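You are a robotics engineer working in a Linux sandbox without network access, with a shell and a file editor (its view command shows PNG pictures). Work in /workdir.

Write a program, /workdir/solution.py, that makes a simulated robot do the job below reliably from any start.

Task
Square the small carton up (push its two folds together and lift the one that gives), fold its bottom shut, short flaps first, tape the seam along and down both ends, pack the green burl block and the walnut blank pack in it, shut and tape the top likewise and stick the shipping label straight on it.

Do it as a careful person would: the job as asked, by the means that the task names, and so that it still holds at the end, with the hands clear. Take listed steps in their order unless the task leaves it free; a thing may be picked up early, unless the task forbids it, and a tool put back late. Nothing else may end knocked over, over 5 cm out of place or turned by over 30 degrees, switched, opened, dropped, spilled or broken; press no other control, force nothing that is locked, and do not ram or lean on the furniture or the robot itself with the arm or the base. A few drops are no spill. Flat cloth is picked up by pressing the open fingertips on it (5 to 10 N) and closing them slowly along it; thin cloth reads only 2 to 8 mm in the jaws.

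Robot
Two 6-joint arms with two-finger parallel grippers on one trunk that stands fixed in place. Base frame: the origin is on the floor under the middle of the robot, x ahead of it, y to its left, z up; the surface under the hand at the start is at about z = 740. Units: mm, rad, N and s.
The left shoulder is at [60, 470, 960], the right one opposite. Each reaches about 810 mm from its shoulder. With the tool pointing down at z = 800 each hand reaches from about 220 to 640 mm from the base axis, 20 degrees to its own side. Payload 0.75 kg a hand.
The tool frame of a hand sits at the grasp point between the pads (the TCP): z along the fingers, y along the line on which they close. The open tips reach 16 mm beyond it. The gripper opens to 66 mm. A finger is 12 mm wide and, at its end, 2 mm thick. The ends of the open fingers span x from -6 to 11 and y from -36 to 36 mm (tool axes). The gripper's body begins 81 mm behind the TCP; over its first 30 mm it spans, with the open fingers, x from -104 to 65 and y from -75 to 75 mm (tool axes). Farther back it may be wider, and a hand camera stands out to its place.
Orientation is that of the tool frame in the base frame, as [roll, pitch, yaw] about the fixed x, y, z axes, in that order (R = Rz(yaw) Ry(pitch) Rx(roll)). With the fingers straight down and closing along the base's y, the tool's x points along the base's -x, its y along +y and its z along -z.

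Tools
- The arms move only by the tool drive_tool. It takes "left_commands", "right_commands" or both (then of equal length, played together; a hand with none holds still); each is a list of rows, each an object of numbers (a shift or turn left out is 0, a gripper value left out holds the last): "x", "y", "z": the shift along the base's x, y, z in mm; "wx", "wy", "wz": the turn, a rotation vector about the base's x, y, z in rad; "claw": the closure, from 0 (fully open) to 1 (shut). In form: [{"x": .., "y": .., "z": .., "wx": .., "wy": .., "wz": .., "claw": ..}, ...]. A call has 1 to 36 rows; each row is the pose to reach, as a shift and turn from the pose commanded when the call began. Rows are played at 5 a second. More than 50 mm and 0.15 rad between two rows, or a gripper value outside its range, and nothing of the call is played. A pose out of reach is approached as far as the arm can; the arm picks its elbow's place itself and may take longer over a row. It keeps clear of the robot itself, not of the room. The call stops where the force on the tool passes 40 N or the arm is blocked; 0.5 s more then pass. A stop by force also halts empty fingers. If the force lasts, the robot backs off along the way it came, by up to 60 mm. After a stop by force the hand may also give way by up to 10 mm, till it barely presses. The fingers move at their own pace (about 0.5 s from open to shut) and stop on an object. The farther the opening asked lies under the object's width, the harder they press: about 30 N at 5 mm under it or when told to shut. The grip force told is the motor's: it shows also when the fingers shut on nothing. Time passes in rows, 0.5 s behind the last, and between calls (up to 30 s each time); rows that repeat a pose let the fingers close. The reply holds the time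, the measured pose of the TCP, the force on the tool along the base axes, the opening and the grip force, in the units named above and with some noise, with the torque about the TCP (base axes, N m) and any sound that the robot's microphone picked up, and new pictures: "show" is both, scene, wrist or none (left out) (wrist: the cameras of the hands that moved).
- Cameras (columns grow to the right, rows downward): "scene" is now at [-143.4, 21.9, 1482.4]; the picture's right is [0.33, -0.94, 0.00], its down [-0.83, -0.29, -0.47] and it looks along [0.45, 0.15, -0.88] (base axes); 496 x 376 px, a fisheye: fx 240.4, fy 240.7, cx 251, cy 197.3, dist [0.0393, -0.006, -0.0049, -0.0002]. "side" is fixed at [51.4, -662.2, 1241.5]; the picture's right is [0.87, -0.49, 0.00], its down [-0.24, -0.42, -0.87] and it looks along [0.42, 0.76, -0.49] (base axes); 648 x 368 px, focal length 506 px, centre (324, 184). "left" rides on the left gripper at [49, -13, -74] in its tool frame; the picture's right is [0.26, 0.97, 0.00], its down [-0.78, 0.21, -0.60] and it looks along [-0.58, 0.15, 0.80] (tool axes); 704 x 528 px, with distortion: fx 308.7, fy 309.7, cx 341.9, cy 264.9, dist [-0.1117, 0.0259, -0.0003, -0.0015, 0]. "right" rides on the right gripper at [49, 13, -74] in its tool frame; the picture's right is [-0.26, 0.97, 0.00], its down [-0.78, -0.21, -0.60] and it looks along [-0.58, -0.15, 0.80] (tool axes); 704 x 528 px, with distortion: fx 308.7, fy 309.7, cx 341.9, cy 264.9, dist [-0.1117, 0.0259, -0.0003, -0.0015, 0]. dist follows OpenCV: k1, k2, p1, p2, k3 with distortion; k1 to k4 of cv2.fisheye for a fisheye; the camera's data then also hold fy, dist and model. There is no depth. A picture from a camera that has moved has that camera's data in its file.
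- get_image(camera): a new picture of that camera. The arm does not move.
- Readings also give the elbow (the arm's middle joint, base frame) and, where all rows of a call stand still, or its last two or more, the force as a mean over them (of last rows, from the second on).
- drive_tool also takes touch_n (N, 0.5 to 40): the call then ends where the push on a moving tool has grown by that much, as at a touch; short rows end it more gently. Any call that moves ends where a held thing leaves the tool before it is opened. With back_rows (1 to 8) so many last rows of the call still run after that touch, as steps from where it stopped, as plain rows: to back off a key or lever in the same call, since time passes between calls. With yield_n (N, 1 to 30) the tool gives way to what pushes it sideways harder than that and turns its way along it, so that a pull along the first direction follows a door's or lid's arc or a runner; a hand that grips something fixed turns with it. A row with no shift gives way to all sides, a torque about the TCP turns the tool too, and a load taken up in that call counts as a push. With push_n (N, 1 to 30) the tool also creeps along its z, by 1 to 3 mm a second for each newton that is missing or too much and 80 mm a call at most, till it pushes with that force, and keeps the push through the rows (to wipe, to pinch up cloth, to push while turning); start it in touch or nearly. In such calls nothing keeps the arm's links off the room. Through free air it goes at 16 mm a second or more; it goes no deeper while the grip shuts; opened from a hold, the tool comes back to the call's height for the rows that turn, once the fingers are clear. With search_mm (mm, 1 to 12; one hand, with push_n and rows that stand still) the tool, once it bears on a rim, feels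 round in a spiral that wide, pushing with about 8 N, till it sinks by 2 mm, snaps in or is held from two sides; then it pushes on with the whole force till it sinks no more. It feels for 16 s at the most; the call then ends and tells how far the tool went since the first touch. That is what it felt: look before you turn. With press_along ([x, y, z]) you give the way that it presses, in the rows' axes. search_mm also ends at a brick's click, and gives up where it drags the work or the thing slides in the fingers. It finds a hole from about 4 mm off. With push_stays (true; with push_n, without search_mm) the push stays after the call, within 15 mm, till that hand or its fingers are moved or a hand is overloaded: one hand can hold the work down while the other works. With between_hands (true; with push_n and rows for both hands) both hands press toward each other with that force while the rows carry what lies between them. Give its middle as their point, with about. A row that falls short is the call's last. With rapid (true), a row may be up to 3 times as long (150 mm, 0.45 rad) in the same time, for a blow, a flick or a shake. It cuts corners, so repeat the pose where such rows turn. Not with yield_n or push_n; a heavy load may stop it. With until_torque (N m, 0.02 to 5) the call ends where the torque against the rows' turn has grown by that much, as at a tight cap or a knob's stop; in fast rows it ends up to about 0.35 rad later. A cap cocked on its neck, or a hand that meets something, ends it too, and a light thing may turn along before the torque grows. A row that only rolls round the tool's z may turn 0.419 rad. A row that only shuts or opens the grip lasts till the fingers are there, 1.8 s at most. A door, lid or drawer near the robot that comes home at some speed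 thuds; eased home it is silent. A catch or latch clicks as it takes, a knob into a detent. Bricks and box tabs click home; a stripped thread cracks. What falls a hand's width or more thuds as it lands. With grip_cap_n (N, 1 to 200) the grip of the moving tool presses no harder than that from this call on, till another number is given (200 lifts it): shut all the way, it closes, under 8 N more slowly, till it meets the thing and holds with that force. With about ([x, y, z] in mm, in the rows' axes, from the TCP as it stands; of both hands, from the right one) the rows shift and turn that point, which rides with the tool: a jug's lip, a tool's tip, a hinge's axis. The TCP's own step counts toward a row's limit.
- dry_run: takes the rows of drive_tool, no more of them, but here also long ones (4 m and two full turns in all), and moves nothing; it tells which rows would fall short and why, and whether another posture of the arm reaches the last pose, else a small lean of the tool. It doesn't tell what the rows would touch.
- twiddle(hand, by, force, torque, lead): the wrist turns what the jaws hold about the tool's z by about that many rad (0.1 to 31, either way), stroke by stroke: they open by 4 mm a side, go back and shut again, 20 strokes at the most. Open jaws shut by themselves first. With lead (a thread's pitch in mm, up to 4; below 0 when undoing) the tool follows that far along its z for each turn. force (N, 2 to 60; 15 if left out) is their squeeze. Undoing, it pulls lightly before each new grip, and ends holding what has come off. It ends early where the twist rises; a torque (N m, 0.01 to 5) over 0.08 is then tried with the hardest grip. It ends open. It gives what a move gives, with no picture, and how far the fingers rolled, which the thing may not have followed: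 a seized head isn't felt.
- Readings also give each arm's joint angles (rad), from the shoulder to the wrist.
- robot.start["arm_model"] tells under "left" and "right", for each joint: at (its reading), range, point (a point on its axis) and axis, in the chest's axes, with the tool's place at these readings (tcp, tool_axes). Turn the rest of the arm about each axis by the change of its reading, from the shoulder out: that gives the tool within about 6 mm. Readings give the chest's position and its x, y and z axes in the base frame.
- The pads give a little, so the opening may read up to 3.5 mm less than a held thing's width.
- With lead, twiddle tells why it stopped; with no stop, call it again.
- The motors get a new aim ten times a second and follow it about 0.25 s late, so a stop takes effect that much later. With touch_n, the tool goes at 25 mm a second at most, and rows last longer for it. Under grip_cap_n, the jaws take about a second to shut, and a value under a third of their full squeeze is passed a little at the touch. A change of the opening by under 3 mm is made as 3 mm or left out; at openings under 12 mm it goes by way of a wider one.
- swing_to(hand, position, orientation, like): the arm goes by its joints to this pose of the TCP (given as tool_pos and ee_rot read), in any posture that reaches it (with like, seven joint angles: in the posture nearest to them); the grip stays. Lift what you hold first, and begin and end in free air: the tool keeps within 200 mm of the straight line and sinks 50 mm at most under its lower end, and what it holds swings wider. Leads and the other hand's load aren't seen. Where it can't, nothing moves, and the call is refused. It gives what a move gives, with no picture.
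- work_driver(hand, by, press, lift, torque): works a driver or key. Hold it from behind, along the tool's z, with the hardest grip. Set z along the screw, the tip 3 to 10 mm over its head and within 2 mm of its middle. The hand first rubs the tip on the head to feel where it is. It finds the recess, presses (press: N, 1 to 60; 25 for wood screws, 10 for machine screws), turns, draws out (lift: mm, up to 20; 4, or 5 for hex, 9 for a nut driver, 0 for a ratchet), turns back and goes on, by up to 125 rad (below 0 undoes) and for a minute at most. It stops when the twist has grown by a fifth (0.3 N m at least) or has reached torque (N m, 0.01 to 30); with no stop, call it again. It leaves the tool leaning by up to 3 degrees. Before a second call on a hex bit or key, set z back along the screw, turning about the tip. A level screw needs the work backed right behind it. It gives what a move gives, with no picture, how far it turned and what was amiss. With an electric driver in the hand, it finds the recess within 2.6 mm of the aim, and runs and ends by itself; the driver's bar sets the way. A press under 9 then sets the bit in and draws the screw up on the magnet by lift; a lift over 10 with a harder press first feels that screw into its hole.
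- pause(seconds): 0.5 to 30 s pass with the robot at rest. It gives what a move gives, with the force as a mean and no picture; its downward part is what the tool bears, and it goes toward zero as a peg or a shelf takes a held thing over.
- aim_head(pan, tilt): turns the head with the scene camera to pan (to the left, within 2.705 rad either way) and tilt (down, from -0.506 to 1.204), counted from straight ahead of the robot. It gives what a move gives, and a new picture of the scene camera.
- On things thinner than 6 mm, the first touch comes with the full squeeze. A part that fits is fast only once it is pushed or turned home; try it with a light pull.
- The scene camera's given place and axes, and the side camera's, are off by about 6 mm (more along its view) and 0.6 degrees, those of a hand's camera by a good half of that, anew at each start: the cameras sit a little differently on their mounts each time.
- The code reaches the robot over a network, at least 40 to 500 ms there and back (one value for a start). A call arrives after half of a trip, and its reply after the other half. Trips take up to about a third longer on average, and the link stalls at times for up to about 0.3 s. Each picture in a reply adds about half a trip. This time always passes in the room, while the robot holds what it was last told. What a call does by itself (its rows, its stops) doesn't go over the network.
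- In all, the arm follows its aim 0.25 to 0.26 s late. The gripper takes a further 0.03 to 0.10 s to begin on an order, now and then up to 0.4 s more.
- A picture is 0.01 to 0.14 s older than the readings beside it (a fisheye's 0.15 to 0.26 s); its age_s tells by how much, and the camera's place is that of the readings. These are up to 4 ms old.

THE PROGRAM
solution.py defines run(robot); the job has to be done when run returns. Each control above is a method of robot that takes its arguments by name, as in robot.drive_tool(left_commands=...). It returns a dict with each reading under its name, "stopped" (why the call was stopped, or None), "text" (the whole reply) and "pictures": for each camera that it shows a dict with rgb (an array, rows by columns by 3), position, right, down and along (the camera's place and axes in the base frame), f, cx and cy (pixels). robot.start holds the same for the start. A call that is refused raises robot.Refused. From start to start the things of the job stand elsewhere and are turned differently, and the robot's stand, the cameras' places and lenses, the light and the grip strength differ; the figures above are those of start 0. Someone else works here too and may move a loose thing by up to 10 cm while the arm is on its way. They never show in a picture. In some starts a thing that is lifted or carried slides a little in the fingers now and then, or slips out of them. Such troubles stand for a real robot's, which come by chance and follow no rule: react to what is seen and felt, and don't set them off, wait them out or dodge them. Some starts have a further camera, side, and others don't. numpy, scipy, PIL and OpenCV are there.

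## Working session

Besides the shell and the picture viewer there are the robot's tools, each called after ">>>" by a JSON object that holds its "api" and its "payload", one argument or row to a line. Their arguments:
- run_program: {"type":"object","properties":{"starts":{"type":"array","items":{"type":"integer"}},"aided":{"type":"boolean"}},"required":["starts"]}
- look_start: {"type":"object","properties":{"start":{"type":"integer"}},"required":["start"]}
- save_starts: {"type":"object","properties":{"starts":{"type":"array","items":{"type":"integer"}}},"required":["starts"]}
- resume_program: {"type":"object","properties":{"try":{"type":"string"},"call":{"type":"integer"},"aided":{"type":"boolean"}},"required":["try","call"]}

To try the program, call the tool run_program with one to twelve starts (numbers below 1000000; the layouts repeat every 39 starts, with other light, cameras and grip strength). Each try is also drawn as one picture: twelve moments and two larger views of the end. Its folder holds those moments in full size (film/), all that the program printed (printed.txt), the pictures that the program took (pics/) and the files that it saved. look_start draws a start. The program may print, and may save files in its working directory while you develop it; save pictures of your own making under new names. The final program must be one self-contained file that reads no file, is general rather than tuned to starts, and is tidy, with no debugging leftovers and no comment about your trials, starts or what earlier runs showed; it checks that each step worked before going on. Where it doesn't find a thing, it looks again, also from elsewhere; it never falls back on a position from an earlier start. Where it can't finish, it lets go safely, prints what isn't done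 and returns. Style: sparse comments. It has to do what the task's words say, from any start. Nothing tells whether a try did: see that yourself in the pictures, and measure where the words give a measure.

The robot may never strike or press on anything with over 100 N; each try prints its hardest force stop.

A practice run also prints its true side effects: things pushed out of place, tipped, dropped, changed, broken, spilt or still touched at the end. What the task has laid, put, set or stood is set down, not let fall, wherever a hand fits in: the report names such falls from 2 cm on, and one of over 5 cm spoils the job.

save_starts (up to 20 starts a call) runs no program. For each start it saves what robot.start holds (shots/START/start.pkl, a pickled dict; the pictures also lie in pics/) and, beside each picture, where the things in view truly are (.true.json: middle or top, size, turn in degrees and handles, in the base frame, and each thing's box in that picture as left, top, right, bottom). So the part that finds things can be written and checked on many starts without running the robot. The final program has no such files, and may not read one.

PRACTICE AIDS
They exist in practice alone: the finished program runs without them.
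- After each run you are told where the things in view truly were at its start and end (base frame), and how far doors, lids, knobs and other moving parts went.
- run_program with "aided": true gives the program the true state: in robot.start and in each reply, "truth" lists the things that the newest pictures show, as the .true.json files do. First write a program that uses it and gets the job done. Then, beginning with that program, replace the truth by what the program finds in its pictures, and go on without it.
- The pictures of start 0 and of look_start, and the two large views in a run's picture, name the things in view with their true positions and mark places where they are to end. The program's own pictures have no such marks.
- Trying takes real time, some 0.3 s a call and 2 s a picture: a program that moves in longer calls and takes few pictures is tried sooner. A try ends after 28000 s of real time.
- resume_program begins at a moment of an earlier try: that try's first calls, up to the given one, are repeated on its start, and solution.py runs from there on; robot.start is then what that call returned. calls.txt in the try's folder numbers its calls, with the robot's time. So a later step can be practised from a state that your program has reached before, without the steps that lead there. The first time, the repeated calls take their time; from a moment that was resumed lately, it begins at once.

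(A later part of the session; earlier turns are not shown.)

```bash
cd /workdir && cat src/f_job.py
```

```text
LOOKS = ((-0.1, 0.8), (0.35, 0.75), (-0.55, 0.75))
SHUT = (90, 90, 90, 90)
GROUND = pose((0, 0, TABLE - 50)), vec(2000, 2000, 50)
LABEL_SPOT = pose((0, -30, CARD))
STAND = pose(PLATFORM.mean(0) - 50 * Z), (PLATFORM[2] - PLATFORM[0]) / 2 + (18, 0, 60)


def near(A, B, mm, deg):
    return np.linalg.norm(A[:2, 3] - B[:2, 3]) < mm and gap(A, B)[1] < math.radians(deg)


def flare(box):
    return max(-box.flaps[::2].min(), 0)


def footprint(T, half):
    return apply(T, outline(CORNERS[[1, 3, 7, 5]] * half, [8] * 4)[:, 0])


def block_box(name, A):
    half = BLOCKS[name][0] / 2
    return shifted(A, half[2] * Z), half


class Job:
    def __init__(self, robot):
        self.rig = Rig(robot)
        self.eyes = Eyes(self.rig)
        self.blocks, self.packed, self.held = {}, [], None
        self.box, self.gun_grip, self.tries = None, GUN_GRIP, 0
        self.heights = [3.6, 3.0, 4.4, 3.4, 5.2]

    def steps(self):
        return [("look the table over", self.survey), ("make room", self.make_room), ("square the carton up", self.square_up),
                ("stand it on end", self.stand_up), ("fold the bottom shut", self.shut_bottom), ("tape the bottom", self.tape),
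                ("turn it over", self.turn_over), ("pack the blocks", self.pack), ("fold the top shut", self.shut_top), ("tape the top", self.tape),
                ("stick the label on", self.stick_label), ("put the tape gun back", self.tidy_up)]

    def attempt(self, step):
        for self.tries in range(5):
            try:
                return step()
            except Failed as why:
                note('  FAILED: %s' % why)
                trouble = why
                self.back_off()
        raise trouble

    def back_off(self):
        rig = self.rig
        for arm in (rig.right, rig.left):
            back = -arm.goal[:3, 2] * (arm.effort[2] > -5)
            with suppress(Failed):
                rig.go(arm, arm.read, opening=None if arm.weight else max(arm.opening, 40), hold=2)
                rig.go(arm, *arm.away(20 * Z + 25 * back, 90 * Z + 50 * back), speed=80)
        with suppress(Failed):
            self.lay_gun_down()
        with suppress(Failed):
            rest(rig)

    def persist(self, arm, action):
        """Try something with one hand a few times while the other one stays where it is."""
        for _ in range(4):
            try:
                return action()
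            except Failed as why:
                note('  retry: %s' % why)
                trouble = why
                if arm.weight:
                    break
                self.rig.go(arm, *arm.away(0, 70 * Z), opening=60)
                rest(self.rig, arm)
        raise trouble

    def turn_head(self, pan, tilt):
        return self.rig.call("aim_head", pan=pan, tilt=tilt)["pictures"]["scene"]

    def find(self, what, finder):
        """Look for a thing; if need be, with the free arms drawn back and from other sides."""
        rig = self.rig
        found = finder(self.eyes.view(rig.picture("scene")))
        if found is None:
            note('  %s not seen at once' % what)
            free = [a for a in (rig.left, rig.right) if not (a.weight or a.effort.any() or a.opening < 12)]
            if free:
                rest(rig, *free)
            for look in LOOKS[::-1]:
                if found is None or look == LOOKS[0]:
                    view = self.eyes.view(self.turn_head(*look))
                    found = finder(view) if found is None else found
        if found is None:
            raise Failed(f"{what} can't be seen")
        return found

    def see(self, *guesses, **spread):
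        """Find the carton near one of the states that it may be in, or else farther off."""
        def finder(view):
            fits = [find_carton(view, box, **spread) for box in guesses]
            for d in sorted(grid((-50, 0, 50), range(-150, 151, 50)), key=np.linalg.norm):
                if max(found for _, found in fits) < 0.64:
                    fits += [find_carton(view, Carton(box.stance, box.state + np.pad(d, (0, 7))), **{**spread, "spread": (25, 25, 14)}) for box in guesses]
            box, found = max(fits, key=lambda fit: fit[1])
            csnap(self.rig, box, found)
            return box if found > (0.66 if box.stance == "lying" else 0.57) else None

        return self.keep(self.find("the carton", finder))

    def keep(self, box):
        self.box, self.rig.obstacles["carton"] = box, box.bounds()
        return box

    def see_flat(self):
        box = Carton.at("lying", self.find("the flat carton", find_flat), angle=2)
        csnap(self.rig, box, 1)
        return self.keep(box)

    def see_blocks(self):
        """A block that is out of sight has the other one lying on it."""
        names = [name for name in BLOCKS if name not in self.packed and name != self.held]

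        def finder(view):
            found = {name: find_block(view, name, TABLE) for name in names}
            seen = [A for A in found.values() if A is not None]
            if len(seen) == len(names) and (len(seen) < 2 or gap(*seen)[0] > 42):
                return found
            if len(names) == 2 and self.piled:
                upper, lower = sorted(names, key=lambda name: name != self.piled)
                A = find_block(view, upper, TABLE + BLOCKS[lower][0][2])
                return None if A is None else {upper: A, lower: placed(*A[:2, 3], TABLE, heading(A))}

        self.blocks = self.find("a block", finder)
        self.piled = next((name for name, A in self.blocks.items() if A[2, 3] > TABLE), None)
        bsnap(self.rig, self.blocks)
        return self.blocks

    def things(self, *but):
        return [STAND, self.feeder[0], (self.label, vec(*LABEL / 2 + 10, 8))] + [block_box(name, A) for name, A in self.blocks.items() if name not in but]

    def left_limit(self, name):
        """How far to the left the table is free of this block; in line with the carton the left hand needs more room."""
        p = footprint(*block_box(name, self.blocks[name]))
        return (p[:, 1] + np.interp(np.abs(p[:, 0] - self.x), (50, 90), (0, 40))).min()

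    def survey(self):
        rest(self.rig)
        for pan in (0.0, 0.3, -0.3):
            if not self.eyes.head_known:
                self.eyes.calibrate_head(self.turn_head(pan, 1.15))
        self.x = max(350, find_table_edge(self.eyes.view(self.turn_head(*LOOKS[0]))) + 96)
        self.label = self.find("the label", find_label)
        self.feeder = [(self.label @ pose((26, 0, -38)), vec(59, 60, 38)), (self.label, vec(*LABEL / 2, 1))]
        self.gun_home = self.see_gun()
        self.piled = None
        self.see_blocks()
        C = self.see_flat().base
        marks = [(flat_model(), C)] + [(block_model(name), A) for name, A in self.blocks.items()]
        for arm, y in ((self.rig.left, -15), (self.rig.right, -75)):
            views = []
            for T in gazes(arm.side, apply(C, y * Y), self.things()):
                self.rig.travel({arm: T}, {arm: 66})
                views.append(self.eyes.hand_view(arm))
            rest(self.rig, arm)
            self.eyes.calibrate_arm(arm.side, views, marks)

    def make_room(self):
        self.clear_blocks()
        x, y = max(356, self.x - 36), min(self.box.base[1, 3], min(map(self.left_limit, self.blocks)) - 345)
        spots = (placed(x, np.clip(y, -228 + 0.6 * (x - 356), -120), TABLE, 0) for x in (x, x - 10, x - 20))
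        self.flat_spot = best(spots, lambda C: clearance([left_stop(C, 130, 0), left_stop(C, 190, 30)], self.feeder), 14)
        view = self.eyes.view(self.rig.picture("scene"))
        self.parking = parking(view, self.see_gun(), self.flat_spot)
        note('  spot %s parking %s %.0f' % (self.flat_spot[:2, 3], self.parking[:2, 3], heading(self.parking)))
        self.move_gun(self.parking)

    def hover(self, arm, finder, planner, checker):
        """Take a hand to the beginning of its path to a thing; returns where that then is, for somebody may move it meanwhile."""
        A = finder()
        for _ in range(3):
            self.rig.travel({arm: posture(arm.side, *planner(A))}, {arm: 66})
            if checker(self.eyes.hand_view(arm), A):
                return A
            rest(self.rig, arm)
            before, A = A, finder()
            if near(before, A, 6, 4):
                break
        self.rig.travel({arm: posture(arm.side, *planner(A))})
        return A

    def see_gun(self):
        """Where the head doesn't see it, the right hand looks round."""
        rig = self.rig

        def finder(view):
            if self.box:
                view.hide(self.box.corners())
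            return find_gun(view)

        with suppress(Failed):
            return self.find("the tape gun", finder)
        for y, turn in ((-400, 45), (-470, 0), (-560, -50)):
            rig.travel({rig.right: pose((430, y, 1060), rot(Z, turn) @ DOWN)}, {rig.right: 66})
            A = finder(self.eyes.hand_view(rig.right))
            if A is not None:
                return A
        raise Failed("the tape gun can't be seen")

    def move_gun(self, goal):
        rig, boxes = self.rig, [GROUND, STAND, self.box.bounds()]
        misses = 0

        def plan(A):
            return gun_move(A, goal, boxes, misses != 2)

        def move():
            nonlocal misses
            A = self.hover(rig.right, self.see_gun, lambda A: plan(A)[1], gun_seen_at)
            action, way = plan(A)
            note('  %s from %s %.0f %.1f comfort %.2f' % (action.__name__, I(A[:3, 3]), heading(A), A[2, 2], comfort({"right": way}, boxes)))
            misses += 1
            action(rig, way)
            misses = 0
            rest(rig, rig.right)

        for _ in range(8):
            if near(self.see_gun(), goal, 22, 10):
                return
            self.persist(rig.right, move)
        raise Failed("the tape gun won't go to its place")

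    def clear_blocks(self):
        """Lay a block that is in the way of the work on the other one."""
        if self.held is None:
            self.see_blocks()
            name = min(self.blocks, key=self.left_limit)
            if self.piled or self.left_limit(name) > 95:
                return
            self.draw_out(max(self.blocks, key=self.left_limit))
            self.fetch(name)
        name, L = self.held, self.rig.left
        rest(self.rig, L)
        self.see_blocks()
        (lower, A), = self.blocks.items()
        down = at_block(shifted(A, BLOCKS[lower][0][2] * Z), BLOCKS[name][0][2], self.things(lower))[1]
        self.piled = name
        self.put([shifted(down, d * Z) for d in (70, 15, -2)])
        rest(self.rig, L)
        self.see_blocks()

    def label_gap(self, name, A):
        """How far a block at A, and the fingers that take it, stay from the label."""
        path = at_block(A, BLOCKS[name][0][2], self.things(name))
        return min(clearance(path, self.feeder, HULL), outside(footprint(placed(*A[:2, 3], LABEL_Z, heading(A)), BLOCKS[name][0] * (0.5, 0.5, 0)), *self.feeder[1]).min())

    def hover_at_block(self, name, *holds):
        def planner(A):
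            return at_block(A, BLOCKS[name][0][2], self.things(name), *holds)

        return planner(self.hover(self.rig.left, lambda: self.see_blocks()[name], planner, lambda view, A: block_seen_at(view, name, A)))

    def draw_out(self, name):
        """A block that lies too near the label is taken by its end and drawn away from it."""
        if self.label_gap(name, self.blocks[name]) < 7:
            path = self.hover_at_block(name, ((28, 30), (28, 45), (42, 48), (55, 50)))
            shift = best((-d * self.label[:3, 0] for d in range(15, 70, 8)), lambda d: self.label_gap(name, shifted(self.blocks[name], d)), 16)
            draw_block(self.rig, path, shift)
            rest(self.rig, self.rig.left)

    def fetch(self, name):
        def take():
            self.draw_out(name)
            self.way_back = self.hover_at_block(name)
            if self.label_gap(name, self.blocks[name]) < 4:
                raise Failed("a block lies too near the label")
            take_block(self.rig, self.way_back, BLOCKS[name][0][2])

        self.persist(self.rig.left, take)
        self.held = name

    def put(self, path):
        try:
            put_block(self.rig, path)
        finally:
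            self.held = self.held if self.rig.left.weight else None

    def square_up(self):
        rig, bends = self.rig, 0
        if self.tries:
            self.see_tube(self.box.base, (4, 20, 40, 62, 85), (0, 40))
            self.clear_blocks()
        else:
            self.see_flat()
        for _ in range(12):
            C, angle = self.box.base, self.box.angle
            if angle > 87 - 4 * bends:
                return
            if angle < 30 and not near(C, self.flat_spot, *((16, 6) if angle < 9 else (40, 12))):
                self.see_tube(drag(rig, C, self.flat_spot, ON_FLAT, self.things(), 60 + 2.5 * angle), (angle / 2,), (0, 30))
            elif angle < 9:
                crack_open(rig, C, self.heights[0])
                self.heights.append(self.heights.pop(0))
                self.see_tube(C, (4, 18), (12,))
            else:
                C = raise_walls(rig, C, angle)
                bends += 1
                overbend(rig, C, 5 * bends)
                rest(rig)
                self.see_tube(C, (78, 92), (-10, 15, 40))
        raise Failed("the walls won't stand square")

    def see_tube(self, C, angles, shifts):
        box = self.see(*(Carton.at("lying", C @ pose(y * Y), angle=a) for a in angles for y in shifts), walls=8, flaps=2)
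        return self.see_flat() if box.angle < 6 else box

    def handy(self, plan):
        return comfort(tumble_paths(*plan)[0], self.things())

    def tip_over(self, plans, stance, yaw):
        """Tumble the carton by the most comfortable of these plans, and see that it stands as it should."""
        plan = best(plans, self.handy, 0.12)
        self.tumbled = Carton.at(stance, plan[1] @ placed(0, 0, 0, yaw))
        tumble(self.rig, *plan)
        if self.see(self.tumbled, self.box, walls=12).stance != stance:
            raise Failed("the carton slipped")

    def stand_up(self):
        if self.tries and self.see(self.box, self.tumbled).stance == "on flaps":
            return
        box = self.box
        start = placed(*box.frame[:3, 3], box.yaw)
        ends = (placed(max(370, self.x), y, TABLE + FLAP + DEEP / 2, 0) for y in (-140, -160, -180, -200, -215))
        # With one fingertip above the other, the hands keep the loose walls square.
        self.tip_over(((start, end, LONG + 2 * CARD, TABLE + 172, (90, 180), (tilt, 103), -28) for end in ends for tilt in (95, 85)), "on flaps", -90)

    def turn_over(self):
        def handy(B):
            return max(map(self.handy, self.flips(B)))

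        if self.tries and self.see(self.box, self.tumbled).stance == "on bottom":
            return
        for _ in range(2):
            if handy(self.box.rim) < 0.05:
                self.shove(best((self.rim_at(x, y, -12) for y in (-150, -175, -200) for x in (375, 355, 335) if x > self.x - 45), handy, 0.18))
        self.tip_over(self.flips(self.box.rim), "on bottom", 0)

    def shove(self, spot):
        spot = drag(self.rig, self.box.rim, spot, ON_SHUT, self.things())
        self.see(Carton.at(self.box.stance, spot, SHUT), self.box, flaps=2)

    def flips(self, B):
        ends = (placed(x, y, TABLE + CARD + DEEP / 2 + 12, 0) for y in (-180, -195) for x in (max(375, self.x), 395, 358, 342) if x > self.x - 40)
        return ((shifted(B, -(DEEP / 2 + 12) * Z), end, SHORT + 2 * CARD, TABLE + 185, (180, 0), (102.5, 77.5)) for end in ends)

    def rim_at(self, x, y, yaw):
        return placed(x, y, self.box.rim[2, 3], yaw)

    def top_spot(self):
        return self.rim_at(max(365, self.x), -85, -33)

    def shut_bottom(self):
        self.shut(self.rim_at(max(352, self.x - 38), -115, -23))

    def shut_top(self):
        self.shut(self.top_spot())

    def see_flaps(self):
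        return self.see(*(Carton.at(self.box.stance, self.box.base, (a, b, a, b)) for a, b in ((-25, 0), (0, 85), (50, 85), (90, 90))), flaps=18)

    def shut(self, spot):
        """Ends with the left hand holding both long flaps down."""
        rig, box = self.rig, self.box
        self.spot = spot
        if self.tries:
            box = self.see_flaps()
        if box.flaps[::2].max() < 30:
            if not near(box.rim, spot, 18, 6) or comfort(short_paths(box.rim)) < 0:
                self.lead(take_flap(rig, [box.rim, spot], box.flaps[0]), spot)
                release_flap(rig)
                box = self.see(self.box, spread=(8, 8, 4))
            fold_short_flaps(rig, box.rim, 12 + 4 * self.tries)
            approach(rig, long_paths(box.rim, flare(box)), 30)
            box = self.see(Carton.at(box.stance, box.base, (box.flaps[0], 88, box.flaps[2], 88)), spread=(8, 8, 4))
            if box.flaps[1::2].min() < 76:
                raise Failed("the short flaps sprang back")
        if box.flaps[::2].min() < 80:
            fold_long_flaps(rig, box.rim, flare(box))
            box = self.see(Carton.at(box.stance, box.base, SHUT), spread=(8, 8, 4), flaps=2)
        elif not near(box.rim, spot, 25, 9):
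            self.shove(spot)
        straddle(rig, self.box.rim)
        rest(rig, rig.right)

    def tape(self):
        rig = self.rig
        if self.tries:
            with suppress(Failed):
                self.move_gun(self.parking)
            if self.see_flaps().flaps.min() > 75 and self.taped():
                return
            self.shut(self.spot)
        self.persist(rig.right, self.fetch_gun)
        gsnap(rig, 'hover')
        T = self.sight(rig.right.read @ inv(GUN_GRIP))
        if T is None or np.any(np.greater(gap(self.gun_grip, GUN_GRIP), (40, 0.28))):
            raise Failed("the tape gun has shifted in the hand")
        rips = tape_seam(rig, self.box.rim, inv(T) @ rig.right.goal, self.sight)
        note('  rips %s' % rips)
        self.lay_gun_down()
        rest(rig, rig.left)
        self.see(self.box, flaps=2)
        if not self.taped():
            raise Failed("the tape doesn't cover the seam and both ends")

    def taped(self):
        """The head sees the seam and the near end; the right hand looks at the far end."""
        rig = self.rig
        _, seam, near_end = tape_shares(self.eyes.view(rig.picture("scene")), self.box)
        note('  tape seam %.2f near %.2f' % (seam, near_end))
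        if seam < 0.8 or near_end < 0.6:
            return False
        rig.travel({rig.right: behind(self.box.rim)}, {rig.right: 66})
        far_end = tape_shares(self.eyes.hand_view(rig.right), self.box)[0]
        note('  tape far %.2f' % far_end)
        rest(rig, rig.right)
        return far_end > 0.6

    def sight(self, T):
        T = self.eyes.held_gun(T, self.box)
        note('   sight', None if T is None else I(apply(inv(self.box.rim) @ T, ROLLER) - CARD * Z))
        if T is not None:
            self.gun_grip = inv(T) @ self.rig.right.read
        return T

    def lead(self, G, spot):
        """Slide the carton by its flap till it is seen at the spot; returns the grip as it then is."""
        for _ in range(3):
            slide(self.rig, G, spot)
            box = self.see(Carton.at(self.box.stance, spot, self.box.flaps))
            G = inv(box.rim) @ self.rig.right.goal
            if near(box.rim, spot, 8, 3):
                break
        return G

    def fetch_gun(self):
        """Ends with the gun hanging over the carton's far end."""
        rig, gun = self.rig, self.see_gun()
        if not near(gun, self.parking, 50, 20) or ease("right", raising(gun))[0] < 0:
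            self.move_gun(self.parking)
        self.see(self.box, spread=(6, 6, 3), flaps=2)
        self.gun_grip = GUN_GRIP
        take_gun(rig, raising(self.hover(rig.right, self.see_gun, raising, gun_seen_at)))
        rig.travel({rig.right: posture("right", *taping(self.box.rim))})

    def lay_gun_down(self):
        if self.rig.right.weight:
            put_gun(self.rig, self.parking, self.gun_grip)

    def pack(self):
        rig, box = self.rig, self.box
        if self.tries:
            box = self.see(box, flaps=20)
        if box.flaps[::2].max() > -25:
            spread_flaps(rig, box.rim)
            box = self.see(Carton.at(box.stance, box.base, (-50, 0, -50, 0)))
        rest(rig, rig.left)
        aside = self.rim_at(box.base[0, 3], -180, 0)

        def suits(B):
            walls = footprint(B, vec(LONG / 2 + CARD, SHORT / 2 + CARD, LABEL_Z - B[2, 3]))
            return min(comfort({"left": packing(B, TABLE, 34)}), *(outside(walls, *part).min() / 50 for part in self.feeder))

        spot = best((self.rim_at(x, y, yaw) for x in (min(self.x, 365), 345, 325) for y in (-70, -50, -90) for yaw in (3, 15, -9)), suits)
        G = take_flap(rig, [box.rim, aside, spot, self.top_spot()], box.flaps[0])
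        while len(self.packed) < len(BLOCKS):
            if self.held is None:
                slide(rig, G, aside)
                self.keep(Carton.at(box.stance, aside, box.flaps))
                self.see_blocks()
                self.fetch(self.piled or next(iter(self.blocks)))
            name, floor = self.held, TABLE + CARD + sum(BLOCKS[name][0][2] for name in self.packed)
            height = BLOCKS[name][0][2]
            rig.travel({rig.left: posture("left", *packing(spot, floor, height))})
            G = self.lead(G, spot)
            self.put(packing(self.box.rim @ pose((0, 0, 9, -9, 0)[self.tries] * Y), floor, height))
            hsnap(rig, 'packed')
            self.packed.append(name)
            self.blocks.pop(name, None)
            rest(rig, rig.left)
        self.lead(G, self.top_spot())
        release_flap(rig)
        self.see(self.box, spread=(8, 8, 4))

    def label_ways(self, B):
        return label_paths(self.label, B @ LABEL_SPOT, self.feeder, Carton.at(self.box.stance, B, SHUT).bounds())

    def fetch_label(self):
        rig, L = self.rig, self.rig.left
        self.label = self.find("the label", find_label)
        for _ in range(2):
            if self.label_ways(self.box.rim)[0] < 0.08:
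                spots = (shifted(self.top_spot(), -d * Y) for d in (0, 45, 75, 100))
                self.shove(best(spots, lambda B: min(self.label_ways(shifted(B, d * Y))[0] for d in (0, 20)), 0.1))
        take = self.label_ways(self.box.rim)[1]
        self.way_back = take[4:1:-2]
        take_label(rig, take)
        rig.go(L, *L.away(130 * Y - 40 * X))
        if self.label_at(self.eyes.view(rig.picture("scene")), self.label) is not None:
            L.carry()
            raise Failed("the label stayed on the feeder")

    def stick_label(self):
        rig = self.rig
        P = self.see(self.box, flaps=2).rim @ LABEL_SPOT
        if self.tries and not rig.left.weight and self.label_at(self.eyes.view(rig.picture("scene")), P) is not None:
            rig.travel({rig.right: thumb(P, 42, 40)}, {rig.right: 44})
        else:
            if not rig.left.weight:
                self.fetch_label()
            P = self.box.rim @ LABEL_SPOT
            lay_label(rig, self.label_ways(self.box.rim)[2], P)
        press_label(rig, P)
        rest(rig)
        P = self.see(self.box, flaps=2).rim @ LABEL_SPOT
        A = self.find("the label on the carton", lambda view: self.label_at(view, P))
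        note('  label', I((inv(P) @ A)[:2, 3]), '%.1f' % heading(inv(P) @ A))
        if not near(A, P, 25, 8):
            raise Failed("the label lies askew")

    @staticmethod
    def label_at(view, P):
        A = fit_level(view, label_model(), (*P[:2, 3], heading(P)), P[2, 3], 0.4, (8, 8, 6))
        return A if A is not None and view.shows(on(A, grid((-52, 0, 20, 52), (-32, 0, 32))), white) > 0.4 else None

    def tidy_up(self):
        self.move_gun(self.gun_home)

    def let_go(self):
        """Put what the left hand still holds back where it came from."""
        rig, L = self.rig, self.rig.left
        if L.weight:
            over, down = self.way_back[:2]
            rig.travel({L: posture("left", over, down)})
            rig.go(L, down, speed=60)
            L.carry()
            rig.go(L, down, down, down @ pose(-60 * Z), opening=60)
            rest(rig)


def run(robot):
    job = Job(robot)
    steps = job.steps()
    for k, (name, step) in enumerate(steps):
        try:
            job.attempt(step)
        except Failed as why:
            with suppress(Failed):
                job.let_go()
            print(f"Stopped because {why}. Not done: {', '.join(name for name, _ in steps[k:])}.")
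            return
    print("The carton is packed, taped and labelled.")
```

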